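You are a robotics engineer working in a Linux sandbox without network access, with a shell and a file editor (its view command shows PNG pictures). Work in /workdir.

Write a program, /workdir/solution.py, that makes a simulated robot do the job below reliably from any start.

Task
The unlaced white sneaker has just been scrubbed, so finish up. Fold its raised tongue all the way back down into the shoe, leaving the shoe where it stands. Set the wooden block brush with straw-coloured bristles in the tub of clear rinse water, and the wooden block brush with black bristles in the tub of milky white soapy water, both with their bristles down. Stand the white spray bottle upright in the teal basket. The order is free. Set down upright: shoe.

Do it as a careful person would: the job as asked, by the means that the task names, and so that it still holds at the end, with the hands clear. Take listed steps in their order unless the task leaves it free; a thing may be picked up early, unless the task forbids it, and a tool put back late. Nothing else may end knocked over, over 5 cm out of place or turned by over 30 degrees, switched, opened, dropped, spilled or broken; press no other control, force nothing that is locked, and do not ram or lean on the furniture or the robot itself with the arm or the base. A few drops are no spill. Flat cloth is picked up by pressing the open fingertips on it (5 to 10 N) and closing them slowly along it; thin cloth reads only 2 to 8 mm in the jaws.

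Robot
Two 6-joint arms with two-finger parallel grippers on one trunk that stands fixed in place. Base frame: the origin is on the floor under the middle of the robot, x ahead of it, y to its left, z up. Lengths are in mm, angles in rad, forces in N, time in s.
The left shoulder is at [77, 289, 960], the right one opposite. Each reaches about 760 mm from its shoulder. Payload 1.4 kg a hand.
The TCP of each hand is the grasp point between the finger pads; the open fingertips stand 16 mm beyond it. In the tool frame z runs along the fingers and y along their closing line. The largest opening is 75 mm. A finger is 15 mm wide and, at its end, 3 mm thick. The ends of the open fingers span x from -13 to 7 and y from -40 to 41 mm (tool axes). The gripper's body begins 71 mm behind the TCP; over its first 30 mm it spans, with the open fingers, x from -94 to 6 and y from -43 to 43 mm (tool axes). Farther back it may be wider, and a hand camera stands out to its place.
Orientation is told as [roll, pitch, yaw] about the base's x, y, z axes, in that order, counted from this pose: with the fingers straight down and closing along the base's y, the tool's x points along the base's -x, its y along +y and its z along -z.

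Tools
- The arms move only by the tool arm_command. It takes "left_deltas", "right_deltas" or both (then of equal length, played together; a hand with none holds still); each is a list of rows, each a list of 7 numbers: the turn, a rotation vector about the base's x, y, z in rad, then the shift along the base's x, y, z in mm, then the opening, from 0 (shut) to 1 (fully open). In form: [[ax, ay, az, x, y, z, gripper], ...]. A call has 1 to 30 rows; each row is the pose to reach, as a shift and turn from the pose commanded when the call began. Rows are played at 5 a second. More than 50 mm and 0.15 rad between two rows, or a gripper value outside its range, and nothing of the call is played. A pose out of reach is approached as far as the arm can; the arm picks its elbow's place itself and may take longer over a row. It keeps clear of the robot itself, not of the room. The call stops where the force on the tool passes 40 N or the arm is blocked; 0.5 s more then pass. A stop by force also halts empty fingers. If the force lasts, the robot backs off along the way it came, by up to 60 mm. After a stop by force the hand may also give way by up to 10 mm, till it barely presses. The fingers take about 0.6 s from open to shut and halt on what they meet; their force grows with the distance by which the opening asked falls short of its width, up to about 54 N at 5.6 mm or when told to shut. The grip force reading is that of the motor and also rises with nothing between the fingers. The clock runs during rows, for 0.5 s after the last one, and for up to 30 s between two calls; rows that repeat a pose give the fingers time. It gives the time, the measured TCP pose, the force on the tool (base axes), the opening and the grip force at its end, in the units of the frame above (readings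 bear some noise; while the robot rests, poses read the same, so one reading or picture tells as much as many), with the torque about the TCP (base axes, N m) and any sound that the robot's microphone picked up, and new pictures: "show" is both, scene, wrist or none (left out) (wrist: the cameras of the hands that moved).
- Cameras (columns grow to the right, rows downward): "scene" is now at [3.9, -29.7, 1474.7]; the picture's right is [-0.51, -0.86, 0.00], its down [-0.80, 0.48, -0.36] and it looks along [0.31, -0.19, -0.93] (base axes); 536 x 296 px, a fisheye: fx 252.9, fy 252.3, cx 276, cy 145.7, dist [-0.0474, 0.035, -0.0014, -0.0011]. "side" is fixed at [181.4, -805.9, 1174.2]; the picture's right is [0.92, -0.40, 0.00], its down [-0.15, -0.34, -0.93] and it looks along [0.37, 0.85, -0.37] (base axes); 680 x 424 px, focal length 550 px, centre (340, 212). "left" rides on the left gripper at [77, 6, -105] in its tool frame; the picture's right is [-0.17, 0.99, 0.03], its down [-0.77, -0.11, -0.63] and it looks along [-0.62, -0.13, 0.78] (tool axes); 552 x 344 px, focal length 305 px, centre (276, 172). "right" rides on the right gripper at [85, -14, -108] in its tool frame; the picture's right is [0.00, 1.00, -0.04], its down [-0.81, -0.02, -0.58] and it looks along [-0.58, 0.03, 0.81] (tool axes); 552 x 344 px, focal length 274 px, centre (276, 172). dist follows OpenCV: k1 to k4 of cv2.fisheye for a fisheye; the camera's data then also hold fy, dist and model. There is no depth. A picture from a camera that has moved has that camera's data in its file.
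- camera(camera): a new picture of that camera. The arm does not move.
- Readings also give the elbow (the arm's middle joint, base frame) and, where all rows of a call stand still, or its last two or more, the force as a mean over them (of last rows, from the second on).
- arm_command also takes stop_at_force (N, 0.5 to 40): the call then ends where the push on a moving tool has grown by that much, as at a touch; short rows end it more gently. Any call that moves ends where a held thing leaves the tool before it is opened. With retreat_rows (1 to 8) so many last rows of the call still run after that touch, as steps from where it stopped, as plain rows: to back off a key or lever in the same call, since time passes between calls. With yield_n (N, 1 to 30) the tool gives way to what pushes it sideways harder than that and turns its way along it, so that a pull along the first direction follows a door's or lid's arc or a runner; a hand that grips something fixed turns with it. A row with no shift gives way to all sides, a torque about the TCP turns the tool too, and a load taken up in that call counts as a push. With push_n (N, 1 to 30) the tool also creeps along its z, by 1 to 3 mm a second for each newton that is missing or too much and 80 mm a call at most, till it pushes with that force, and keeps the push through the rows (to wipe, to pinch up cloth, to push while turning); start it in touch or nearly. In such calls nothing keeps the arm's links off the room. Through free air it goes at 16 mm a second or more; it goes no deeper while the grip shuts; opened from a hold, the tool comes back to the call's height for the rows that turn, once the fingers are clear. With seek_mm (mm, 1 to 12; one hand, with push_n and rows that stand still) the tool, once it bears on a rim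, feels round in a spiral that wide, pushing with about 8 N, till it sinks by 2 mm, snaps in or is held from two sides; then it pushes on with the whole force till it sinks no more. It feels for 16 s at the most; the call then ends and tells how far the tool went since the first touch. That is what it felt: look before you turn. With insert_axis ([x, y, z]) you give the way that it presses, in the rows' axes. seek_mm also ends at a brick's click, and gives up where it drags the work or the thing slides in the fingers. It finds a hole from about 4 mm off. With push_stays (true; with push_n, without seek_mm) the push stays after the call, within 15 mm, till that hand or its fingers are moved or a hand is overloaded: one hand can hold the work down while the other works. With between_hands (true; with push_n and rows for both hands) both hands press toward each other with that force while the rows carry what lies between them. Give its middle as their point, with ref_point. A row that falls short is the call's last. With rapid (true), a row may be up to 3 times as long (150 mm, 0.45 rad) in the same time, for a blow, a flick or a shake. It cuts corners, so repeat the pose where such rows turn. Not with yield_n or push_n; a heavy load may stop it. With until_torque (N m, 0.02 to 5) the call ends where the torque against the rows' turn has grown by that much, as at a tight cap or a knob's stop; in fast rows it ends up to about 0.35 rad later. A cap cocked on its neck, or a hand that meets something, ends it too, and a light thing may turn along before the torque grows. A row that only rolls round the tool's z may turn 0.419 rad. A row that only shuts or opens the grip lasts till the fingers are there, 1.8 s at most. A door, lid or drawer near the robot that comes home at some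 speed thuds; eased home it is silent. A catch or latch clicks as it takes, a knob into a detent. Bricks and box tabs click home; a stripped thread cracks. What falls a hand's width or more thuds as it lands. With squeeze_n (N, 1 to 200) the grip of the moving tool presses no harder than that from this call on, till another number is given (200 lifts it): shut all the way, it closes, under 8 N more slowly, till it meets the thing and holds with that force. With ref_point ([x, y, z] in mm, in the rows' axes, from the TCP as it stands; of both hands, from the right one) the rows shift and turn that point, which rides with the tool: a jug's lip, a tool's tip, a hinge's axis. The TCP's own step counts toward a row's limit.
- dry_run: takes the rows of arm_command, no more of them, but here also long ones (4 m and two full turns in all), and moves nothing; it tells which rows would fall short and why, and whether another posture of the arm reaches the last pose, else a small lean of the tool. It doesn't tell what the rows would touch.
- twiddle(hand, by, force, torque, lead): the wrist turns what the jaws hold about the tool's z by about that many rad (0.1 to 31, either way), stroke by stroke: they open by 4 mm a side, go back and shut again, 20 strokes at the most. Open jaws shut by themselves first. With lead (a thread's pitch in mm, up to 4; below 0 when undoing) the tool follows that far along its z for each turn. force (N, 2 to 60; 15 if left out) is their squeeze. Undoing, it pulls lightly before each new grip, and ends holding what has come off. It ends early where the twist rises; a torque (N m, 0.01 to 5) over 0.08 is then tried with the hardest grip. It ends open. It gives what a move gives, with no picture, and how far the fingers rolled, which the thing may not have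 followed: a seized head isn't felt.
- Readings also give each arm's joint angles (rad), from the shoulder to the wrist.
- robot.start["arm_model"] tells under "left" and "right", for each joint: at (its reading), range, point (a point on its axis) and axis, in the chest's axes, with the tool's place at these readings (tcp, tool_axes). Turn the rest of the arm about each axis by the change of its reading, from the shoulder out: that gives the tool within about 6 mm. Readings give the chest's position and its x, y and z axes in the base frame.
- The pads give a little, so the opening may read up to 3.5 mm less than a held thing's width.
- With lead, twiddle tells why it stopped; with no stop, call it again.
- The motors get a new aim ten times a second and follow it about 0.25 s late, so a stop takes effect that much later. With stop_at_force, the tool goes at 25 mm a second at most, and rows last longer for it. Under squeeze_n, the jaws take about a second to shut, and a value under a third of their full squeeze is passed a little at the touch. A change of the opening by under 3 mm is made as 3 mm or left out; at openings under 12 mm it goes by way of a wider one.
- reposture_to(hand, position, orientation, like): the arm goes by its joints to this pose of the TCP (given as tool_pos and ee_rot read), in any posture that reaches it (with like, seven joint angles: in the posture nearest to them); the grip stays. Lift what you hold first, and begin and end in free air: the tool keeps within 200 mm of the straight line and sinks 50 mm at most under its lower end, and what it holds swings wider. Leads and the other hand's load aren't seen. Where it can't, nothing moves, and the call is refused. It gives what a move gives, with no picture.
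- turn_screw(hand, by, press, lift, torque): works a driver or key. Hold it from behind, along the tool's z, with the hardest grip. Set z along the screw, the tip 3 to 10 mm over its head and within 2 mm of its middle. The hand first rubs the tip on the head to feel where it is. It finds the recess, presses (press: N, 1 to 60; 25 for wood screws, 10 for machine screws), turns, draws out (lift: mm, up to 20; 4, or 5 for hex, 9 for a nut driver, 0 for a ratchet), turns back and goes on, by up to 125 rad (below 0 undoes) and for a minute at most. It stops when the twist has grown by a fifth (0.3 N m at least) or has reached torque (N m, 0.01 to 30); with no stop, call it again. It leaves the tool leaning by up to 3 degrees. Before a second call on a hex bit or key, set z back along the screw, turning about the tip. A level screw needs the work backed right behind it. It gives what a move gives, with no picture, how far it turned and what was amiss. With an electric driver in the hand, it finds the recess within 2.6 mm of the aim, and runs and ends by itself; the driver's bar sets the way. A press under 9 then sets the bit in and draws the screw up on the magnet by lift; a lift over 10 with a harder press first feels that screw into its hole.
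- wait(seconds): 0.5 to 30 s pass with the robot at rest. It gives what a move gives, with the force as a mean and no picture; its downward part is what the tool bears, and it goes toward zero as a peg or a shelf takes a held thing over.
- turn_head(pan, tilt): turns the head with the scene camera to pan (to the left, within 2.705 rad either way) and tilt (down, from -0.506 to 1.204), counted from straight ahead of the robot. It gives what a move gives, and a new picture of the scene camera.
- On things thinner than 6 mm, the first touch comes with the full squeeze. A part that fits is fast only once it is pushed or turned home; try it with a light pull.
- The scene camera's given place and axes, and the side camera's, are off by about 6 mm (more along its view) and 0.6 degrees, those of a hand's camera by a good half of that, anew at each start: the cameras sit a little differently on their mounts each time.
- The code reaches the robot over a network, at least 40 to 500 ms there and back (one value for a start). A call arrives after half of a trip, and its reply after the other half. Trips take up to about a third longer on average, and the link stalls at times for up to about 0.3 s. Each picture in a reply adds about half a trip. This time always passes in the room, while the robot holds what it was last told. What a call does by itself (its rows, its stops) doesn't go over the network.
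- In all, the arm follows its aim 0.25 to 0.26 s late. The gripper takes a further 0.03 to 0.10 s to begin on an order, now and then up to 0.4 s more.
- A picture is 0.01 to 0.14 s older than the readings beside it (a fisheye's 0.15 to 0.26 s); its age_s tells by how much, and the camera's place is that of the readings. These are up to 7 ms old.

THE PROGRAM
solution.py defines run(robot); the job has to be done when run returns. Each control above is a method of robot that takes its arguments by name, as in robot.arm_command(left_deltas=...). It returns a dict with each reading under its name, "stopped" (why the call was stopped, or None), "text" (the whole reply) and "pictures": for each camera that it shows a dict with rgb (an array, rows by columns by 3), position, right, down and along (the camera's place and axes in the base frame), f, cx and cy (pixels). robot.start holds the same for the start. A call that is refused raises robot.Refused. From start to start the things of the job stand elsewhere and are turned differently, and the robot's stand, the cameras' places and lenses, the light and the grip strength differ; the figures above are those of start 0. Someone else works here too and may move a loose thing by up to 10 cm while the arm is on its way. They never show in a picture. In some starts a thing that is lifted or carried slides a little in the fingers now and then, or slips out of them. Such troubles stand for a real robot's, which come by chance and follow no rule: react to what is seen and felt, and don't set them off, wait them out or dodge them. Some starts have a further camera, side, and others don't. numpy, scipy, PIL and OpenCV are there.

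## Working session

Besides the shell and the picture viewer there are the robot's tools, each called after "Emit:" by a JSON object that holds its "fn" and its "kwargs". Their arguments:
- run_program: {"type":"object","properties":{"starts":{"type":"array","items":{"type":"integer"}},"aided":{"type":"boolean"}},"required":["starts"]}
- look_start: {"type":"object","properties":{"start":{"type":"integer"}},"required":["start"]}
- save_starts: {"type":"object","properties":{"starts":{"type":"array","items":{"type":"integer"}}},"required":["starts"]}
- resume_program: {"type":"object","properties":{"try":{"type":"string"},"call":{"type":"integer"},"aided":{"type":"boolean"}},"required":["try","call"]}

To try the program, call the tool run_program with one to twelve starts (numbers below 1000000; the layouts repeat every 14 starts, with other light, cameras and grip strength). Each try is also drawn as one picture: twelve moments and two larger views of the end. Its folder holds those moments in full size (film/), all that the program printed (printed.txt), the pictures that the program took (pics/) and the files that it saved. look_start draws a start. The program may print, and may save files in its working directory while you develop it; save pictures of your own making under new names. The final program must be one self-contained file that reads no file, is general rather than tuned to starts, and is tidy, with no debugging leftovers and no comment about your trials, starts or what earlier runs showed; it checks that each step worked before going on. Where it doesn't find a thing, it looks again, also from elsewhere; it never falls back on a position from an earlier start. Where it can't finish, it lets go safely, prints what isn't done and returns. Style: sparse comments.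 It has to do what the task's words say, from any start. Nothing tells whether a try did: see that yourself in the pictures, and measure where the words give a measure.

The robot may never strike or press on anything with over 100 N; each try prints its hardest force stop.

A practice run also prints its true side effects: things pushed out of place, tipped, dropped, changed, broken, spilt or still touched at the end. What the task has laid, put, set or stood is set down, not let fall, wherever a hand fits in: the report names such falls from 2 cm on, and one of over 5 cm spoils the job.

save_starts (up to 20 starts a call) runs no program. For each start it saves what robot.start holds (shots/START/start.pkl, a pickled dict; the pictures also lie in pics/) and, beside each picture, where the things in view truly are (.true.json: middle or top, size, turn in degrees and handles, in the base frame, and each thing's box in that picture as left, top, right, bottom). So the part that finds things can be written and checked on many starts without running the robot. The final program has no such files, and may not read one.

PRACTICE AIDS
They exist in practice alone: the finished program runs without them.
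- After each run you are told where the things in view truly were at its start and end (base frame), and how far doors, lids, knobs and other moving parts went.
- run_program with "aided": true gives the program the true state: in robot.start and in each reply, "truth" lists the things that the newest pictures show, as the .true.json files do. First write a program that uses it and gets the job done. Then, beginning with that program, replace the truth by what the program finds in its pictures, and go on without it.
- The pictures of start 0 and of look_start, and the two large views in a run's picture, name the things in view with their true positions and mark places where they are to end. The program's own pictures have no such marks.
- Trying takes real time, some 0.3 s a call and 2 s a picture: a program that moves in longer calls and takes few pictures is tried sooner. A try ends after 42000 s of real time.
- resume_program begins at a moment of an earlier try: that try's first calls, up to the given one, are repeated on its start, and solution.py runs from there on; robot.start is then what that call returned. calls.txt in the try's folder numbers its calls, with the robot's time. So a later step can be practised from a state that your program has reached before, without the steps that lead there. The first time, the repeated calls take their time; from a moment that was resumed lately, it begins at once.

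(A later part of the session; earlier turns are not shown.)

View /workdir/runs/005_start1/film.png

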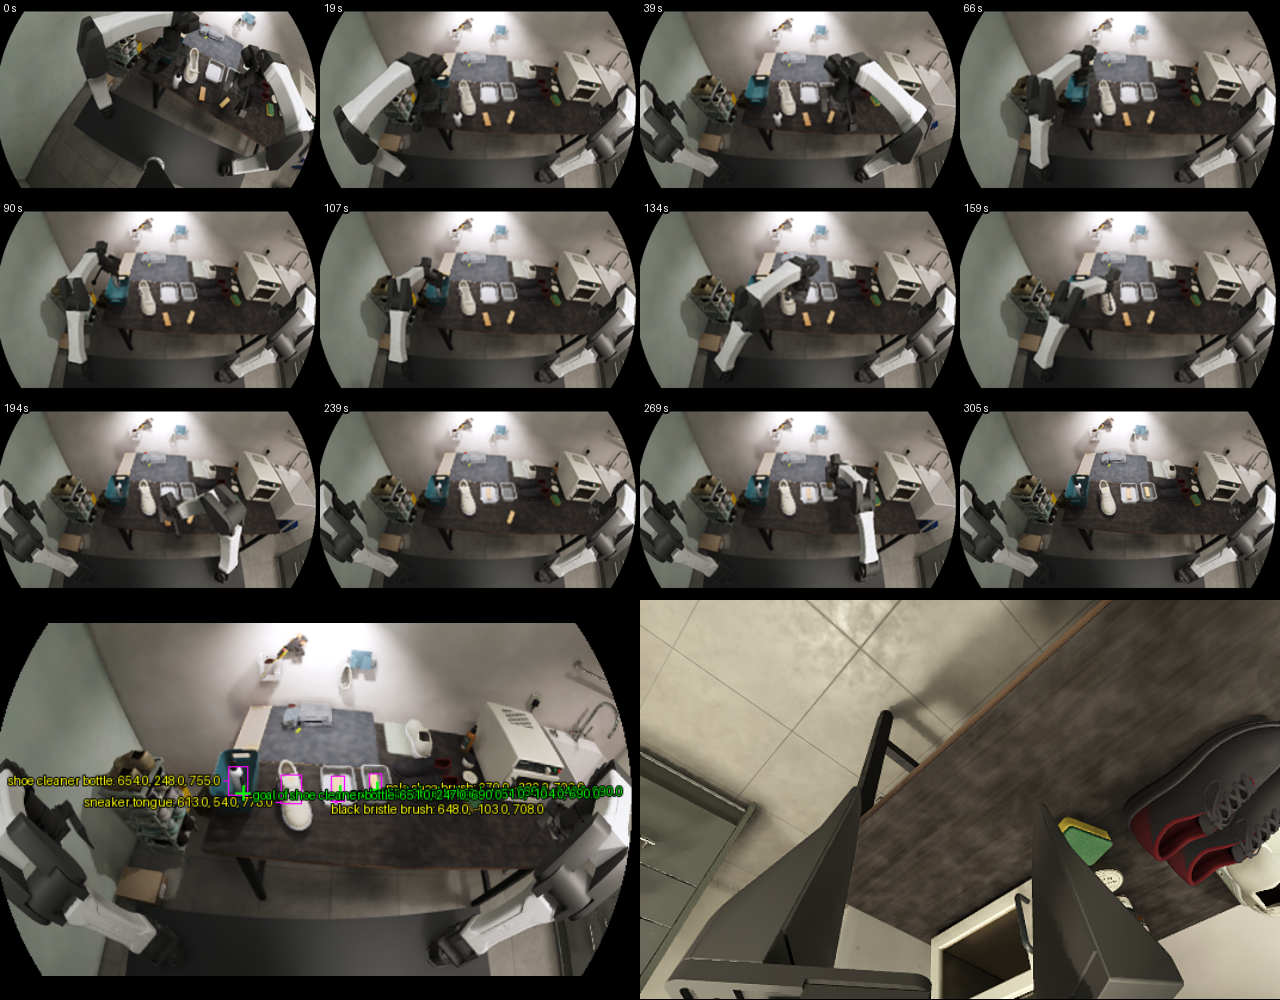

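```bash
cd /workdir && ls -la . src dev runs && cat dev/build.sh && cat src/a_core.py && cat src/b_view.py
```

```text
.:
total 76
drwxr-xr-x  9 agent agent  4096 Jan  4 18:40 .
drwxr-xr-x 22 root  root   4096 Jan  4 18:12 ..
drwxr-xr-x  2 agent agent  4096 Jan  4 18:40 __pycache__
drwxr-xr-x  2 agent agent  4096 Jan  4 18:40 dev
drwxr-xr-x  2 agent agent  4096 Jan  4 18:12 pics
drwxr-xr-x  9 agent agent  4096 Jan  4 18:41 runs
drwxr-xr-x 42 agent agent  4096 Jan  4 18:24 shots
-rw-r--r--  1 agent agent 39613 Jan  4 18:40 solution.py
drwxr-xr-x  2 agent agent  4096 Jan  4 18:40 src
drwxr-xr-x  3 agent agent  4096 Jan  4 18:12 start0

dev:
total 12768
drwxr-xr-x 2 agent agent    4096 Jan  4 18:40 .
drwxr-xr-x 9 agent agent    4096 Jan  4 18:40 ..
-rw-r--r-- 1 agent agent    6842 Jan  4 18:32 ba.py
-rw-r--r-- 1 agent agent    4030 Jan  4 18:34 ba0.pkl
-rw-r--r-- 1 agent agent    4030 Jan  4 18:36 ba1.pkl
-rw-r--r-- 1 agent agent    4030 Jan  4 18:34 ba5.pkl
-rw-r--r-- 1 agent agent    4030 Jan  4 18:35 ba9.pkl
-rw-r--r-- 1 agent agent    5930 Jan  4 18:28 base0.py
-rw-r--r-- 1 agent agent      96 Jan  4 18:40 build.sh
-rw-r--r-- 1 agent agent    1025 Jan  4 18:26 e1.py
-rw-r--r-- 1 agent agent    1413 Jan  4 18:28 e2.py
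-rw-r--r-- 1 agent agent    1526 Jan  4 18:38 harness.py
-rw-r--r-- 1 agent agent  804235 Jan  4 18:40 m.png
-rw-r--r-- 1 agent agent 2163273 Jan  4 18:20 m_scene0.png
-rw-r--r-- 1 agent agent 2199805 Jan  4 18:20 m_scene1.png
-rw-r--r-- 1 agent agent 3982746 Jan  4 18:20 m_side0.png
-rw-r--r-- 1 agent agent 3820613 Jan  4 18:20 m_side1.png
-rw-r--r-- 1 agent agent     741 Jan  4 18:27 mont.py
-rw-r--r-- 1 agent agent     887 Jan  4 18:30 t1.py
-rw-r--r-- 1 agent agent    1367 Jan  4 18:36 t2.py
-rw-r--r-- 1 agent agent    1210 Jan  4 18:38 t3.py
-rw-r--r-- 1 agent agent    1889 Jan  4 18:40 t4.py
-rw-r--r-- 1 agent agent     575 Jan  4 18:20 tab.py
-rw-r--r-- 1 agent agent     973 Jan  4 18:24 tab2.py
-rw-r--r-- 1 agent agent    1346 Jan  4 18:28 viz.py

runs:
total 36
drwxr-xr-x 9 agent agent 4096 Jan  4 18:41 .
drwxr-xr-x 9 agent agent 4096 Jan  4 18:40 ..
drwxr-xr-x 4 agent agent 4096 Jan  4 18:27 003_start0
drwxr-xr-x 4 agent agent 4096 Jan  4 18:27 003_start9
drwxr-xr-x 4 agent agent 4096 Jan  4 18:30 004_start0
drwxr-xr-x 4 agent agent 4096 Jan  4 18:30 004_start1
drwxr-xr-x 4 agent agent 4096 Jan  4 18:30 004_start5
drwxr-xr-x 4 agent agent 4096 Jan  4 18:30 004_start9
drwxr-xr-x 4 agent agent 4096 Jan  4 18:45 005_start1

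src:
total 56
drwxr-xr-x 2 agent agent  4096 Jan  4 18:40 .
drwxr-xr-x 9 agent agent  4096 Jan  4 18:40 ..
-rw-r--r-- 1 agent agent  4352 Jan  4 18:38 a_core.py
-rw-r--r-- 1 agent agent  9755 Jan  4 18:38 b_view.py
-rw-r--r-- 1 agent agent  3445 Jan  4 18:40 c0_things.py
-rw-r--r-- 1 agent agent  4521 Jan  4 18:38 d_robot.py
-rw-r--r-- 1 agent agent 16014 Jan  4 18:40 e_job.py
cd /workdir; cat $(ls src/*.py) dev/harness.py > solution.py; python3 -m py_compile solution.py
"""Finish cleaning a sneaker: bottle into the basket, tongue down, brushes into their tubs."""
from dataclasses import dataclass, replace
from functools import cached_property
from itertools import product

import cv2
import numpy as np
from scipy.ndimage import map_coordinates
from scipy.spatial.transform import Rotation

SIDES = {"left": 1, "right": -1}
OPENING = 75.0
DOWN = np.diag([-1.0, 1.0, -1.0])
UP = np.array([0.0, 0.0, 1.0])
DEG = np.pi / 180
norm = np.linalg.norm


class Trouble(Exception):
    """A step did not work out."""


# ---------------------------------------------------------------- geometry

def rot(vector):
    return cv2.Rodrigues(np.asarray(vector, float))[0]


def rotvec(matrix):
    return Rotation.from_matrix(matrix).as_rotvec()


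def heading(yaw):
    return np.array([np.cos(yaw), np.sin(yaw), 0.0])


def wrap(angle, period=2 * np.pi):
    return (angle + period / 2) % period - period / 2


def aim(yaw, tilt, roll=0.0):
    """Tool axes with the fingers leaning by tilt from straight down toward yaw."""
    return rot([0, 0, yaw]) @ rot([roll, 0, 0]) @ rot([0, -tilt, 0]) @ DOWN


def read_pose(reply, side):
    turn = Rotation.from_euler("xyz", reply[side + "_ee_rot"]).as_matrix()
    return np.array(reply[side + "_tool_pos"], float), turn @ DOWN


class Chain:
    """Kinematics of one arm in the angles azimuth, shoulder, elbow, wrist, side, twist."""

    def __init__(self, start, side):
        model = start["arm_model"][side]
        chest, origin = np.array(start["chest axes"]).T, np.array(start["chest position"])
        points = np.array(model["point"]) @ chest.T + origin
        tcp, axes = chest @ model["tcp"] + origin, chest @ np.array(model["tool_axes"]).T
        wrist = points[6] + axes[:, 2] * ((points[5] - points[6]) @ axes[:, 2])
        outward = np.cross(chest @ model["axis"][1], UP)
        self.base = np.r_[points[0, :2], points[1, 2]]
        self.offset = axes.T @ (wrist - tcp)
        flat = (np.array([points[1], points[3], points[4], wrist]) - self.base) @ (outward + 1j * UP)
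        self.root, self.lengths = flat[0], abs(np.diff(flat))
        bends = np.diff(np.r_[0, np.angle(np.diff(flat))]) + np.array(model["at"])[[1, 3, 4]]
        ranges = np.array(model["range"])
        self.low = np.r_[-2.0, bends - ranges[[1, 3, 4], 1], -1.4, ranges[6, 0]]
        self.high = np.r_[2.0, bends - ranges[[1, 3, 4], 0], 1.4, ranges[6, 1]]

    def joints(self, q):
        flat = self.root + np.r_[0, np.cumsum(self.lengths * np.exp(1j * np.cumsum(q[1:4])))]
        return self.base + np.outer(flat.real, heading(q[0])) + np.outer(flat.imag, UP)

    def forward(self, q):
        axes = aim(q[0], q[1:4].sum() + np.pi / 2) @ rot([-q[4], 0, 0]) @ rot([0, 0, -q[5]])
        return self.joints(q)[-1] - axes @ self.offset, axes

    def inverse(self, point, axes):
        """Joint angles, and the room left to the limits (about in mm; below 0: out of reach)."""
        x, y, z = point + axes @ self.offset - self.base
        azimuth = np.arctan2(y, x)
        local = rot([0, 0, -azimuth]) @ axes @ DOWN
        pitch = -np.arctan2(local[0, 2], local[2, 2]) - np.pi / 2
        span = complex(np.hypot(x, y), z) - self.root - self.lengths[2] * np.exp(1j * pitch)
        a, b = self.lengths[:2]
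        elbow = -np.arccos(np.clip((abs(span) ** 2 - a * a - b * b) / (2 * a * b), -1, 1))
        shoulder = np.angle(span) - np.angle(a + b * np.exp(1j * elbow))
        q = np.array([azimuth, shoulder, elbow, pitch - shoulder - elbow,
                      -np.arcsin(np.clip(local[1, 2], -1, 1)), np.arctan2(local[1, 0], local[1, 1])])
        return q, min(150 * (q - self.low).min(), 150 * (self.high - q).min(), a + b - abs(span))

    def error_modes(self, point, axes):
        """Turns and shifts of the tool (6 x 12) that typical joint errors cause in this pose."""
        q, _ = self.inverse(point, axes)
        pitch = heading(q[0] + np.pi / 2)
        side = np.cross(pitch, axes[:, 2])
        side /= norm(side)
        modes = np.zeros((6, 12))
        modes[:3, :4] = np.c_[UP, pitch, side, axes[:, 2]] * np.array([0.6, 2.5, 2.5, 3.0]) * DEG
        levers = point - np.vstack([self.base, self.joints(q)])
        modes[3:, 4:9] = np.cross([UP, pitch, pitch, pitch, side], levers).T * 0.4 * DEG
        modes[3:, 9:] = 1.5 * axes
        return modes


# ---------------------------------------------------------------- pictures

def hand_solids(width):
    """Corners of the two fingers and of the gripper's body, in the tool frame."""
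    finger = np.array([(7, 0, 16), (7, 3, 16), (-13, 0, 16), (-13, 3, 16), (7, 0, -71),
                       (7, 24, -71), (7, 22, -48), (-94, 0, -71), (-94, 24, -71)], float)
    finger[:, 1] += width / 2
    return [finger, finger * [1, -1, 1], np.array(list(product((7, -94), (-60, 60), (-64, -90))))]


class View:
    """A picture with its camera's pose, which calibration may correct."""

    def __init__(self, picture, side=None, tool=None):
        self.picture, self.side, self.tool = picture, side, tool
        self.rgb = np.asarray(picture["rgb"], np.float32)
        self.given_axes = np.array([picture[key] for key in ("right", "down", "along")], float).T
        self.given_origin = np.array(picture["position"], float)
        self.axes, self.origin = self.given_axes, self.given_origin
        self.error = np.zeros(6)
        self.clear = np.ones(self.rgb.shape[:2], np.uint8)

    def correct(self, error):
        self.error = error
        self.axes, self.origin = rot(error[:3]) @ self.given_axes, self.given_origin + error[3:]

    def project(self, points):
        lens, local = self.picture, (points - self.origin) @ self.axes
        if lens.get("model") == "fisheye":
            radius = np.maximum(norm(local[..., :2], axis=-1), 1e-9)
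            angle = np.arctan2(radius, local[..., 2])
            gain = angle * np.polyval(np.r_[lens["dist"][::-1], 1], angle ** 2) / radius
        else:
            gain = 1 / np.maximum(local[..., 2], 1)
        focal = [lens["f"], lens.get("fy", lens["f"])]
        return local[..., :2] * gain[..., None] * focal + [lens["cx"] - 0.5, lens["cy"] - 0.5]

    def sample(self, image, points, outside=0.0):
        """The image's values at an array (rows x columns x 3) of points in the room."""
        pixels = self.project(points).astype(np.float32)
        return cv2.remap(image, pixels, None, cv2.INTER_LINEAR, borderValue=(outside,) * 3)

    def silhouette(self, solids, margin=0):
        mask = np.zeros(self.clear.shape, np.uint8)
        for solid in solids:
            ahead = solid[(solid - self.origin) @ self.axes[:, 2] > 15]
            if len(ahead) > 2:
                hull = cv2.convexHull(np.round(self.project(ahead)).astype(np.int32))
                cv2.fillConvexPoly(mask, hull, 1)
                if margin:
                    cv2.polylines(mask, [hull], True, 1, 2 * margin)
        return mask > 0


def table_grid(centre, half, cell, height):
    xs, ys = (np.arange(-h, h + cell / 2, cell) + c for c, h in zip(centre, np.broadcast_to(half, 2)))
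    return np.stack(np.meshgrid(xs, ys, [height], indexing="ij"), -1)[:, :, 0]


class Calibration:
    """Finds the table's height and the arms' reading errors by matching the table's grain."""

    VIEW_NOISE = np.r_[[0.2 * DEG] * 3, [1.3] * 3]
    SLOTS = {"left": slice(1, 19), "right": slice(19, 37)}

    def __init__(self, chains):
        self.chains = chains
        self.views, self.links = [], []
        self.state = np.zeros(37)
        self.state[0] = chains["left"].base[2] - 230
        self.mount = {side: (np.zeros(3), 3.0) for side in SIDES}

    @property
    def table(self):
        return self.state[0]

    def tool_error(self, side, point, axes):
        return self.chains[side].error_modes(point, axes) @ self.state[self.SLOTS[side]][:12]

    def true_pose(self, side, point, axes):
        error = self.tool_error(side, point, axes)
        return point + error[3:], rot(error[:3]) @ axes

    def reading_for(self, side, point, axes):
        pose = point, axes
        for _ in range(2):
            error = self.tool_error(side, *pose)
            pose = point - error[3:], rot(-error[:3]) @ axes
        return pose

    def camera_modes(self, view):
        """The camera's error as a linear function of the arm's state: matrix and constant."""
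        point, axes = view.tool
        shift, spread = self.mount[view.side]
        modes = np.c_[self.chains[view.side].error_modes(point, axes), np.zeros((6, 6))]
        modes[3:] += np.cross(modes[:3].T, view.given_origin - point).T
        modes[:3, 12:15], modes[3:, 15:] = 0.3 * DEG * axes, spread * axes
        return modes, np.r_[0, 0, 0, axes @ shift]

    def features(self, view):
        """Features of the picture as laid flat on the table: rays (camera axes) and descriptors."""
        cell = 1.5
        grid = table_grid((580, -100), (400, 600), cell, self.table)
        grey = view.sample(np.log(view.rgb.mean(2) + 10), grid)
        near = norm(grid - view.origin, axis=-1) < 2.4 * (view.origin[2] - self.table)
        seen = (view.sample(view.clear, grid) * near).astype(np.float32)
        fine, coarse = (cv2.GaussianBlur(grey * seen, (0, 0), s) / (cv2.GaussianBlur(seen, (0, 0), s) + 1e-3)
                        for s in (0.8, 12))
        image = (128 + 120 * np.tanh(4 * (fine - coarse) * seen)).astype(np.uint8)
        sift = cv2.SIFT_create(2000, contrastThreshold=0.01)
        found = sift.detect(image, cv2.erode(seen, np.ones((9, 9))).astype(np.uint8))
        upright = list({k.pt: cv2.KeyPoint(*k.pt, k.size, 0, 0, k.octave) for k in found}.values())
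        if len(upright) < 12:
            return None
        keys, descriptors = sift.compute(image, upright)
        points = grid[0, 0] + np.array([(k.pt[1], k.pt[0], 0) for k in keys]) * cell
        return (points - view.origin) @ view.axes, descriptors

    def on_table(self, view, rays):
        rays = rays @ view.axes.T
        return view.origin + rays * (self.table - view.origin[2]) / rays[:, 2:]

    def match(self, one, other, gate):
        a, b = (self.on_table(view, view.features[0])[:, :2] for view in (one, other))
        close = (abs((a @ [1, 1j])[:, None] - b @ [1, 1j]) < gate).astype(np.uint8)
        pairs = cv2.BFMatcher().knnMatch(one.features[1], other.features[1], 2, close)
        pairs = np.array([(p[0].queryIdx, p[0].trainIdx) for p in pairs
                          if len(p) == 2 and p[0].distance < 0.72 * p[1].distance])
        if len(pairs) < 12:
            return
        _, flat = cv2.findHomography(a[pairs[:, 0]], b[pairs[:, 1]], cv2.RANSAC, 2.5)
        if flat is not None and flat.sum() >= 12:
            pairs = pairs[flat.ravel() > 0]
            pairs = pairs[::1 + len(pairs) // 80]
            self.links.append((self.views.index(one), self.views.index(other),
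                               one.features[0][pairs[:, 0]], other.features[0][pairs[:, 1]]))

    def add(self, views, gate=20):
        for view in views:
            modes, constant = self.camera_modes(view)
            view.correct(modes @ self.state[self.SLOTS[view.side]] + constant)
            view.features = self.features(view)
            earlier = [other for other in self.views if other.features]
            self.views.append(view)
            if view.features:
                for other in sorted(earlier, key=lambda v: norm(v.origin - view.origin))[:9]:
                    self.match(view, other, gate)
        self.solve(gate)

    def begin(self, views):
        for gate in (130, 25):
            self.views, self.links = [], []
            self.add(views, gate)

    def link_terms(self, i, j, rays_i, rays_j):
        """Mismatch of matched points, as an angle in 1/400 rad, and its slope (table, two views)."""
        views = self.views[i], self.views[j]
        hits = [self.on_table(view, rays) for view, rays in zip(views, (rays_i, rays_j))]
        gap = (hits[0] - hits[1])[:, :2]
        height = (views[0].origin[2] + views[1].origin[2]) / 2 - self.table
        blocks = []
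        for view, hit, sign in zip(views, hits, (1, -1)):
            ray = hit - view.origin
            shift = sign * (np.eye(2, 3) - (ray[:, :2] / ray[:, 2:])[:, :, None] * UP)
            blocks += [np.cross(ray[:, None], shift), shift - gap[:, :, None] * UP / (2 * height)]
        slope = np.concatenate([-(blocks[1] + blocks[3])[:, :, 2:]] + blocks, 2)
        return gap * 400 / height, slope * 400 / height

    def solve(self, gate):
        count = len(self.state)
        prior = np.zeros((6 * len(self.views), count + 6 * len(self.views)))
        constants = []
        for i, view in enumerate(self.views):
            modes, constant = self.camera_modes(view)
            prior[6 * i:6 * i + 6, self.SLOTS[view.side]] = -modes
            constants.append(constant)
        prior[:, count:] = np.eye(len(prior))
        noise = np.tile(self.VIEW_NOISE, len(self.views))
        prior, constants = prior / noise[:, None], np.hstack(constants) / noise
        damping = np.r_[0, np.ones(count - 1), np.zeros(len(prior))]
        for tolerance in np.r_[np.geomspace(gate / 3, 1.2, 10), 1.2, 1.2]:
            values = np.hstack([self.state] + [view.error for view in self.views])
            normal = prior.T @ prior + np.diag(damping + 1e-4)
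            pull = prior.T @ (prior @ values - constants) + damping * values
            for i, j, *rays in self.links:
                gap, slope = self.link_terms(i, j, *rays)
                weight = 0.5 / (1 + (gap ** 2).sum(1) / tolerance ** 2)
                weighted = (slope * weight[:, None, None]).reshape(-1, 13)
                slots = np.r_[0, count + 6 * i + np.arange(6), count + 6 * j + np.arange(6)]
                normal[np.ix_(slots, slots)] += weighted.T @ slope.reshape(-1, 13)
                pull[slots] += weighted.T @ gap.ravel()
            values -= np.linalg.solve(normal, pull)
            self.state = values[:count]
            for view, error in zip(self.views, values[count:].reshape(-1, 6)):
                view.correct(error)
```

```bash
cd /workdir && cat src/c0_things.py src/d_robot.py
```

```text
# ---------------------------------------------------------------- things

@dataclass
class Thing:
    """Something on the table: the middle of its foot, its length's direction, its three sizes."""
    kind: str
    foot: np.ndarray
    yaw: float
    size: np.ndarray
    tongue: tuple = ()
    score: float = 0.0

    def place(self, points):
        return self.foot + np.asarray(points) @ rot([0, 0, self.yaw]).T

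    def local(self, points):
        return (points - self.foot) @ rot([0, 0, self.yaw])

    @property
    def top(self):
        return self.foot + self.size[2] * UP

    def distance(self, points):
        local = self.local(points)
        length, width, height = self.size
        radius = width * {"bottle": 0.5, "shoe": 0.48, "basket": 0.18, "tub": 0.18}.get(self.kind, 0.1)
        corner = abs(local[..., :2]) - self.size[:2] / 2 + radius
        aside = norm(np.maximum(corner, 0), axis=-1) + np.minimum(corner.max(-1), 0) - radius
        if self.kind in WALLS:
            rim, floor = np.array(WALLS[self.kind]) * width
            aside = np.maximum(aside, -aside - np.interp(local[..., 2], [0, height], [floor, rim]))
        if self.kind == "shoe":
            height = height * np.interp(local[..., 0] / length, [-0.5, -0.2, 0.05], [0.42, 0.68, 1.0])
        above = local[..., 2] - height
        gap = np.hypot(np.maximum(aside, 0), np.maximum(above, 0)) + np.minimum(np.maximum(aside, above), 0)
        for angle, share in product(self.tongue, (0.4, 0.65, 0.9)):
            gap = np.minimum(gap, norm(points - self.tongue_point(angle, share), axis=-1) - 0.075 * length)
        return gap

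    def tongue_point(self, angle, share=1.0):
        """A point along the shoe's tongue when that is raised by angle; a shoe's yaw points to the heel."""
        slope = angle + TONGUE_SLOPE
        reach = TONGUE_LENGTH * share * np.array([np.cos(slope), 0, np.sin(slope)])
        return self.place(self.size[0] * (TONGUE_ROOT + reach))


# Inner wall of a container, inward from its outline, at the rim and at the floor (shares of its width).
WALLS = {"tub": (0.075, 0.16), "basket": (0.03, 0.11)}
# The tongue, in shares of the shoe's length.
TONGUE_ROOT, TONGUE_LENGTH = np.array([-0.194, 0, 0.26]), 0.4
TONGUE_SLOPE, TONGUE_OPEN = 28 * DEG, 115 * DEG


def hand_balls(width):
    """The hand with its camera as balls (x, y, z, radius) in the tool frame."""
    balls = [(x, y, -76, 13) for x, y in product((-5, -44, -84), (-46, -16, 16, 46))]
    balls += [(-44, 0, -125, 36), (-44, 0, -166, 38), (-80, 0, -170, 34)]
    balls += [(x, 0, -116, 8) for x in (10, 35, 60)] + [(90, y, -115, 15) for y in (-9, 9)]
    for z, far, half in ((13, -10, 2.5), (3, -17, 3), (-8, -26, 4.5), (-20, -37, 6), (-33, -53, 8.5),
                         (-46, -72, 11), (-60, -88, 11)):
        for x, sign in product(np.linspace(7 - half, far, 3), (-1, 1)):
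            balls.append((x, sign * (width / 2 + half), z, half))
    return np.array(balls, float)


def thing_balls(thing):
    """A brush or bottle as small balls along its edges, in the room."""
    if thing.kind == "bottle":
        ring = [heading(a) / 2 for a in np.arange(8) * np.pi / 4]
        shares = [p + z * UP for p in ring for z in (0, 0.35, 0.7)]
    else:
        shares = list(product((-0.5, 0, 0.5), (-0.5, 0.5), (0, 1)))
    points = thing.place(np.array(shares) * (thing.size - 6) + 3 * UP)
    return np.c_[points, np.full(len(points), 3.0)]


# ---------------------------------------------------------------- the robot

class Body:
    """Moves the arms in calibrated poses and takes pictures."""

    def __init__(self, robot):
        self.robot, self.reply = robot, robot.start
        self.chains = {side: Chain(robot.start, side) for side in SIDES}
        self.calibration = Calibration(self.chains)
        self.opening = {side: min(self.width(side), OPENING) for side in SIDES}

    def pose(self, side):
        return self.calibration.true_pose(side, *read_pose(self.reply, side))

    def width(self, side):
        return self.reply[side + "_gripper_width"]

    def force(self, side):
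        return np.array(self.reply[side + "_ft_force"], float)

    def solve(self, side, point, axes):
        return self.chains[side].inverse(*self.calibration.reading_for(side, point, axes))

    def swing(self, side, start, goal, count=16):
        """Poses from start to goal with all joints turning evenly."""
        first, last = self.solve(side, *start)[0], self.solve(side, *goal)[0]
        return [self.calibration.true_pose(side, *self.chains[side].forward(q))
                for q in np.linspace(first, last, count + 1)[1:]]

    def command(self, side, rows, **options):
        rows = [[*map(float, row), float(self.opening[side] / OPENING)] for row in rows]
        self.reply = self.robot.arm_command(**{side + "_deltas": rows}, **options)

    def follow(self, side, poses, speed=170, **options):
        """Goes through the poses at an even pace (mm/s); tells whether nothing stopped the arm."""
        poses = [read_pose(self.reply, side)] + [self.calibration.reading_for(side, *p) for p in poses]
        legs = [(b[0] - a[0], rotvec(b[1] @ a[1].T)) for a, b in zip(poses, poses[1:])]
        marks = np.r_[0, np.cumsum([max(norm(shift), 280 * norm(turn), 1e-6) for shift, turn in legs])]
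        count = int(np.ceil(marks[-1] * 5 / speed))
        steps = np.r_[0.4, np.ones(count - 1), 0.45, 0.15] if count > 1 else np.ones(1)
        path = poses[:1]
        for place in np.interp(np.cumsum(steps) / count * marks[-1], marks, np.arange(len(marks))):
            leg = min(int(place), len(legs) - 1)
            (point, axes), (shift, turn) = poses[leg], legs[leg]
            path.append((point + shift * (place - leg), rot(turn * (place - leg)) @ axes))
        path.append(path[-1])
        for first in range(0, len(path) - 1, 30):
            point, axes = path[first]
            self.command(side, [np.r_[rotvec(b @ axes.T), a - point] for a, b in path[first + 1:first + 31]],
                         **options)
            if self.reply["stopped"]:
                return False
        return True

    def settle(self, side, point, axes, within=1.5):
        """Takes out what the soft joints have left of a move."""
        for _ in range(4):
            now, turned = self.pose(side)
            if norm(now - point) < within and norm(rotvec(axes @ turned.T)) < within * 0.6 * DEG:
                break
            self.follow(side, [(point, axes)], 80)

    def jaws(self, side, opening, **options):
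        self.opening[side] = np.clip(opening, 0, OPENING)
        self.command(side, np.zeros((3, 6)), **options)

    def arm_solids(self, side):
        point, axes = read_pose(self.reply, side)
        chain = self.chains[side]
        joints = np.vstack([chain.joints(chain.inverse(point, axes)[0]), point + axes @ [-44, 0, -110]])
        ball = np.vstack([np.eye(3), -np.eye(3), 0.6 * np.array(list(product((-1, 1), repeat=3)))])
        links = [np.vstack([a + 58 * ball, b + 58 * ball]) for a, b in zip(joints, joints[1:])]
        camera = np.vstack([joints[-1] + 25 * ball, point + axes @ [90, 0, -115] + 32 * ball])
        return links + [camera] + [point + solid @ axes.T for solid in hand_solids(self.width(side))]

    def hand_view(self, side):
        point, axes = read_pose(self.reply, side)
        view = View(self.robot.camera(camera=side)["pictures"][side], side, (point, axes))
        view.clear[view.silhouette([point + s @ axes.T for s in hand_solids(self.width(side))], 13)] = 0
        for other in SIDES.keys() - {side}:
            view.clear[view.silhouette(self.arm_solids(other), 15)] = 0
        return view

    def head_view(self, pan=0.0, tilt=0.95):
        self.reply = self.robot.turn_head(pan=pan, tilt=tilt)
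        view = View(self.reply["pictures"]["scene"])
        view.clear[view.silhouette([s for side in SIDES for s in self.arm_solids(side)], 2)] = 0
        return view
```

```bash
cd /workdir && cat src/e_job.py dev/harness.py
```

```text
# ---------------------------------------------------------------- the job

@dataclass
class Grip:
    """A way to hold a thing: the tool's pose in the thing's own frame."""
    side: str
    point: np.ndarray
    axes: np.ndarray
    opening: float = OPENING

    def pose(self, thing, lean=0.0):
        axes = rot([0, 0, thing.yaw]) @ self.axes
        return thing.place(self.point), axes @ rot([0, -lean, 0])


def shifted(pose, shift):
    return pose[0] + shift, pose[1]


def line(start, goal, step=15):
    turn = rotvec(goal[1] @ start[1].T)
    count = int(max(norm(goal[0] - start[0]), 150 * norm(turn)) / step) + 1
    return [(start[0] + (goal[0] - start[0]) * t, rot(turn * t) @ start[1])
            for t in np.arange(1, count + 1) / count]


class Mover(Body):
    """Moves the hands among the known things."""

    def __init__(self, robot):
        super().__init__(robot)
        self.things = {}
        self.load = {side: np.zeros((0, 4)) for side in SIDES}

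    @property
    def table(self):
        return self.calibration.table

    def gaps(self, poses, balls, skip=(), table=True):
        """For each pose, the least distance of the balls (tool frame) from the things."""
        centres = np.array([point + balls[:, :3] @ axes.T for point, axes in poses])
        gap = centres[..., 2] - self.table if table else np.full(centres.shape[:2], 999.0)
        for name, thing in self.things.items():
            if name not in skip:
                gap = np.minimum(gap, thing.distance(centres))
        return (gap - balls[:, 3]).min(1)

    def balls(self, side):
        return np.vstack([hand_balls(self.width(side)), self.load[side]])

    def reach(self, side, poses):
        return min(self.solve(side, *pose)[1] for pose in poses)

    def bearing(self, side, point):
        x, y, _ = point - self.chains[side].base
        return np.arctan2(y, x)

    def within_reach(self, side, pose):
        """The pose, leaning outward and drawn in as far as the arm needs."""
        bearing = self.bearing(side, pose[0])
        for step in range(14):
            eased = (pose[0] - 3 * step * heading(bearing),
                     rot(heading(bearing - np.pi / 2) * 2.5 * step * DEG) @ pose[1])
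            if self.reach(side, [eased]) > 7:
                break
        return eased

    def station(self, side, radius, inward, tilt=0.0, twist=0.0):
        """A pose high over the table; angles in degrees, toward the robot's middle."""
        base, sign = self.chains[side].base, -SIDES[side] * DEG
        return (base + radius * heading(sign * inward) + 65 * UP,
                aim(sign * inward, tilt * DEG) @ rot([0, 0, -sign * twist]))

    def route(self, side, goal):
        """The lowest way to the goal that keeps well clear of all things."""
        start, balls = self.pose(side), self.balls(side)
        best = -np.inf, None
        for level in min(start[0][2], goal[0][2]) + np.arange(0, 300, 25):
            over = [self.within_reach(side, shifted(p, (level - p[0][2]) * UP)) if level > p[0][2] else p
                    for p in (start, goal)]
            path = [start] + line(start, over[0]) + self.swing(side, *over, 24) + line(over[1], goal)
            gaps = self.gaps(path, balls)
            points = np.array([point for point, _ in path])
            needed = np.minimum.reduce([gaps[0] + 0.2 * np.maximum(norm(points - points[0], axis=1) - 50, 0),
                                        gaps[-1] + 0.2 * np.maximum(norm(points - points[-1], axis=1) - 30, 0),
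                                        np.full(len(path), 28)])
            spare = (gaps - needed).min()
            if spare > best[0] + 1:
                best = spare, path[1:], gaps.min() - min(gaps[0], gaps[-1], 6)
            if spare > -3:
                break
        dbg('  route', side, best[0], best[2], level - self.table)
        if best[2] < -4:
            raise Trouble("no free way for the hand")
        return best[1]

    def travel(self, side, goal, speed=170):
        for _ in range(3):
            if not self.follow(side, self.route(side, goal), speed):
                raise Trouble("the arm was stopped: %s" % self.reply["stopped"])
            point, axes = self.pose(side)
            if norm(point - goal[0]) < 20 and norm(rotvec(axes @ goal[1].T)) < 5 * DEG:
                return
        raise Trouble("the hand does not get to its place")

    def park(self, side):
        self.travel(side, self.station(side, 260, -55, 3))


class Job(Mover):

    def survey(self):
        for side in SIDES:
            point, axes = self.pose(side)
            rise = max(self.station(side, 0, 0)[0][2] - point[2], 0)
            self.follow(side, [self.within_reach(side, (point + z * UP, axes))
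                               for z in np.linspace(0, rise, 8)[1:]], 90)
            self.opening[side] = OPENING
            self.park(side)
        self.head_view()
        views = []
        for side in SIDES:
            for station in ((220, -10, 3, 15), (270, 33, 4, -30), (420, 25, 14, -32), (410, -5, 14, 28),
                            (370, 5, 12, 80)):
                self.travel(side, self.station(side, *station))
                views.append(self.hand_view(side))
            self.park(side)
        self.calibration.begin(views)
        self.find_all([self.head_view()] + views)

    def look(self, side):
        view = self.hand_view(side)
        self.calibration.add([view])
        return view

    def look_at(self, side, target, distance, bearing=None, slant=15 * DEG):
        """Takes a picture of a place, as nearly as may be from that bearing and slant."""
        outward = self.bearing(side, target)
        bearing = outward if bearing is None else bearing
        wish = aim(bearing, slant)[:, 2]
        ranked = []
        for yaw, tilt, roll in product(range(-100, 101, 20), range(-10, 41, 10), (-30, -15, 0, 15, 30)):
            axes = aim(outward + yaw * DEG, tilt * DEG, roll * DEG)
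            sight = axes @ [-0.3, 0, 0.954]
            for extra in (0, 40, 90):
                cost = norm(sight - wish) + abs(wrap(outward + yaw * DEG - bearing)) * 0.1 + extra / 300
                ranked.append((cost, (target - (distance + extra) * sight - axes @ [84, 0, -107], axes)))
        balls = self.balls(side)
        for _, pose in sorted(ranked, key=lambda entry: entry[0]):
            if self.reach(side, [pose]) > 8 and self.gaps([pose], balls)[0] > 30:
                self.travel(side, pose)
                return self.look(side)
        raise Trouble("no place to look from")

    def grips(self, name):
        thing = self.things[name]
        length, width, height = thing.size
        for side, tilt in product(SIDES, np.arange(15, 51, 5) * DEG):
            if thing.kind == "bottle":
                for turn in np.arange(-75, 76, 15) * DEG:
                    yaw = self.bearing(side, thing.foot) + turn - thing.yaw
                    yield (Grip(side, 0.62 * height * UP, aim(yaw, tilt)),
                           2 * abs(turn) + 8 * abs(tilt - 35 * DEG))
            else:
                for yaw, back, spare in product((0, np.pi), (0, 0.1, 0.2), (34, 22)):
                    point = 0.8 * height * UP - back * length * heading(yaw)
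                    yield (Grip(side, point, aim(yaw, tilt), min(width + spare, OPENING)),
                           15 * back + 8 * abs(tilt - 25 * DEG) + (34 - spare) / 6)

    def spots(self, grip, name, target):
        """Ways to set the held thing down in a container, best first: merit, thing there, tool pose."""
        thing, box = self.things[name], self.things[target]
        own = np.arctan2(-grip.axes[1, 0], -grip.axes[0, 0])
        outward = self.bearing(grip.side, box.foot)
        if thing.kind == "bottle":
            ways = product(product((-0.2, -0.1, 0, 0.1, 0.2), (-0.12, 0, 0.12)),
                           outward + np.arange(-30, 31, 15) * DEG, (0,))
            hand, enough = hand_balls(thing.size[1] + 16), 20
        else:
            along = outward + wrap(box.yaw - outward, np.pi)
            ways = product(product((-0.07, -0.035, 0, 0.035, 0.07), (0,)),
                           along + np.arange(-14, 15, 7) * DEG, (0, 5 * DEG, 10 * DEG))
            hand, enough = hand_balls(thing.size[1] + 8), 12
        found = []
        for shares, yaw, lean in ways:
            there = replace(thing, foot=box.place(np.r_[box.size[:2] * shares, 4]), yaw=yaw - own)
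            pose = grip.pose(there, lean)
            reach = self.reach(grip.side, [pose, shifted(pose, 0.6 * box.size[2] * UP)])
            if reach > 4:
                found.append((min(reach, 14) / 3 - 30 * lean - 5 * norm(shares), there, pose))
        if not found:
            return []
        sweep = [shifted(pose, z * UP) for _, _, pose in found for z in (0, 25)]
        gaps = self.gaps(sweep, hand, [name], table=False).reshape(-1, 2).min(1)
        low = self.gaps([pose for _, _, pose in found], hand[hand[:, 2] < -50], self.things) - 5
        walls = [box.distance(thing_balls(there)[:, :3]).min() - 3 for _, there, _ in found]
        spots = [(merit + min(gap, under, enough) + min(wall, enough), there, pose)
                 for (merit, there, pose), gap, under, wall in zip(found, gaps, low, walls)
                 if min(gap, under, wall) > -2]
        return sorted(spots, key=lambda spot: -spot[0])

    def approach(self, grip, thing):
        """From above and behind the grasp pose down to it."""
        pose = grip.pose(thing)
        back = UP - pose[1][:, 2]
        hover = shifted(pose, back / norm(back) * (95 if thing.kind == "bottle" else 65))
        return [hover] + line(hover, pose, 25)

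    def choose_grip(self, name, target):
        thing, placings, best = self.things[name], {}, (-np.inf, None)
        for grip, cost in self.grips(name):
            way = self.approach(grip, thing)
            reach = self.reach(grip.side, [way[0], way[-1]])
            gap = self.gaps(way, hand_balls(grip.opening), [name], table=False).min() if reach > 4 else -1
            if gap > 2:
                key = grip.side, round(grip.axes[2, 2], 3), round(abs(grip.point[0]))
                if key not in placings:
                    placings[key] = self.spots(grip, name, target)[:1]
                for merit, _, _ in placings[key]:
                    merit += min(gap, 18) + min(reach, 14) / 3 - cost
                    if merit > best[0]:
                        best = merit, grip
                        info = key, gap, reach, placings[key][0][0]  #dbg
        if best[1]: dbg('grip', name, best[0], *info)
        return best

    def put(self, name, target):
        thing = self.things[name]
        side = "left" if thing.kind == "bottle" else "right"
        box = self.things[target]
        self.look_at(side, box.top, 270, slant=30 * DEG)
        self.look_at(side, (thing.top + thing.foot) / 2, 240)
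        _, grip = self.choose_grip(name, target)
        side = grip.side
        way = self.approach(grip, thing)
        self.opening[side] = grip.opening
        self.travel(side, way[0])
        self.look(side)
        self.follow(side, way[1:-1], 80)
        self.follow(side, way[-1:], 50)
        self.settle(side, *way[-1])
        self.hand_view(side); self.robot.camera(camera='side')
        self.jaws(side, 0, squeeze_n=25)
        _, there, pose = self.spots(grip, name, target)[0]
        balls = thing_balls(self.things.pop(name))
        point, axes = self.pose(side)
        self.load[side] = np.c_[(balls[:, :3] - point) @ axes, balls[:, 3]]
        self.follow(side, [shifted(way[-1], 30 * UP)], 70)
        self.hand_view(side)
        over = self.within_reach(side, shifted(pose, (box.size[2] + 18) * UP))
        self.travel(side, over, 130)
        self.settle(side, *over, 2.5)
        self.hand_view(side); self.head_view()
        self.follow(side, [shifted(pose, 0.6 * box.size[2] * UP), shifted(pose, 12 * UP)], 70)
        self.settle(side, *shifted(pose, 12 * UP), 2.5)
        dbg('lower to', self.calibration.reading_for(side, *pose)[0])
        for _ in range(8):
            self.command(side, [[0, 0, 0, 0, 0, -3]] * 3)
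        self.hand_view(side); self.robot.camera(camera='side')
        self.jaws(side, self.width(side) + (20 if thing.kind == 'bottle' else 12))
        self.load[side] = np.zeros((0, 4))
        self.things[name] = there
        self.follow(side, [shifted(pose, 0.6 * box.size[2] * UP), over], 70)
        self.opening[side] = OPENING
        self.look_at(side, box.top, 250, slant=25 * DEG)
        self.park(side)
        self.head_view()

    def fold_way(self, yaw, tilt):
        """The tool's poses as its shut fingertips lead the tongue down along its arc."""
        shoe, axes = self.things["shoe"], aim(yaw, tilt)
        inset = 0.25 * TONGUE_LENGTH * shoe.size[0]
        tips = [shoe.tongue_point(angle) - inset * UP if angle + TONGUE_SLOPE > np.pi / 2
                else shoe.tongue_point(angle, 0.75) for angle in np.linspace(TONGUE_OPEN, 0, 13)]
        front = tips[0] - 25 * heading(shoe.yaw)
        return [(tip - axes @ [-10, 0, 15], axes) for tip in [front + 50 * UP - 15 * heading(shoe.yaw), front] + tips]

    def fold(self):
        shoe = self.things["shoe"]
        best = -np.inf, None, None
        for side, turn, tilt in product(SIDES, np.arange(-45, 46, 15) * DEG, np.arange(40, 66, 5) * DEG):
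            way = self.fold_way(shoe.yaw + turn, tilt)
            reach, gap = self.reach(side, way), self.gaps(way, hand_balls(10), ["shoe"]).min()
            merit = min(reach, 15) + min(gap, 25) - 15 * abs(turn) - 15 * abs(tilt - 45 * DEG)
            if reach > 4 and gap > 5 and merit > best[0]:
                best = merit, side, way
                info = side, turn / DEG, tilt / DEG, reach, gap  #dbg
        dbg('fold', *info)
        _, side, way = best
        self.look_at(side, shoe.tongue_point(0, 0), 300)
        self.opening[side] = 12
        self.travel(side, way[0])
        for a, b in ((1, 2), (2, 6), (6, 10), (10, 13), (13, 14), (14, 15)):
            self.follow(side, way[a:b], 50)
            self.robot.camera(camera='side'); self.tell()
        for _ in range(3):
            self.command(side, [[0, 0, 0, 0, 0, -4]] * 3)
            self.robot.camera(camera=side); self.tell()
        self.things["shoe"] = replace(shoe, tongue=(0,))
        self.follow(side, [self.within_reach(side, shifted(way[-1], 50 * UP))], 70)
        self.opening[side] = OPENING
        self.look_at(side, shoe.tongue_point(0, 0.5), 280, shoe.yaw - SIDES[side] * np.pi / 2, 45 * DEG)
        self.tell()
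        self.park(side)
        self.head_view()

    def tell(self):
        T = self.robot.truth
        dbg('tongue', T['sneaker tongue']['now'], T['sneaker tongue']['pivot'])

    def find_all(self, views):
        T = self.robot.truth
        dbg('table', self.table, T['pale shoe brush']['foot_top_z'][0], len(self.calibration.links), self.calibration.state[1:])
        for name, kind, key in (('shoe', 'shoe', 'unlaced white sneaker'), ('pale brush', 'brush', 'pale shoe brush'), ('black brush', 'brush', 'black bristle brush'),
                                ('rinse tub', 'tub', 'rinse water box'), ('soapy tub', 'tub', 'soapy water box'), ('bottle', 'bottle', 'shoe cleaner bottle'), ('basket', 'basket', 'teal basket')):
            t = T[key]; size = np.array(t['size']); yaw = t['yaw'] * DEG
            if kind == 'tub': size = size[[1, 0, 2]]; yaw += np.pi / 2
            if kind == 'shoe': yaw = wrap(yaw + np.pi)
            if kind == 'bottle': size[2] *= 1.204
            self.things[name] = Thing(kind, np.r_[t['centre'][:2], self.table], yaw, size, (90 * DEG, 103 * DEG, 115 * DEG) if kind == 'shoe' else ())


def run(robot):
    job = Job(robot)
    job.survey()
    job.put("bottle", "basket")
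    job.fold()
    todo = [("pale brush", "rinse tub"), ("black brush", "soapy tub")]
    todo.sort(key=lambda pair: -job.choose_grip(*pair)[0])
    for pair in todo:
        job.put(*pair)

# ---- development harness
import pickle, time, traceback, zlib
np.set_printoptions(precision=1,suppress=True,linewidth=220)
_LOG=[]
def dbg(*a):
    open('dbg.txt','a').write(' '.join(('%.2f'%x if isinstance(x,(float,np.floating)) else str(x)) for x in a)+'\n')
class Recorder:
    def __init__(s,robot):
        s._r=robot;s.start=robot.start;s.Refused=robot.Refused;_LOG.append(('start',{},robot.start));s.truth={}
        s._t(robot.start)
    def _t(s,r):
        for t in r.get('truth') or []: s.truth[t['name']]=t
    def __getattr__(s,name):
        f=getattr(s._r,name)
        def call(**kw):
            r=f(**kw);_LOG.append((name,kw,r));s._t(r)
            if name=='arm_command':
                for h in('left','right'):
                    if h+'_deltas' in kw:
                        extra=[l[:200] for l in r['text'].split('\n') if not l.startswith(('left_','right_','chest','head','clock')) and 'joints allow' not in l]
                        dbg('   #%d'%(len(_LOG)-1),h[0],len(kw[h+'_deltas']),'d',np.array(kw[h+'_deltas'][-1][3:6]),'at',np.array(r[h+'_tool_pos']),'F',np.array(r[h+'_ft_force']),'w',r[h+'_gripper_width'],r[h+'_grip_force'],*extra)
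            else: dbg('   #%d'%(len(_LOG)-1),name,*kw.values())
            return r
        return call
_run=run
def run(robot):
    t=time.process_time()
    try: _run(Recorder(robot))
    except Exception:
        dbg(traceback.format_exc()); raise
    finally:
        dbg('cpu',time.process_time()-t)
        pickle.dump(_LOG,open('log.pkl','wb'))
```

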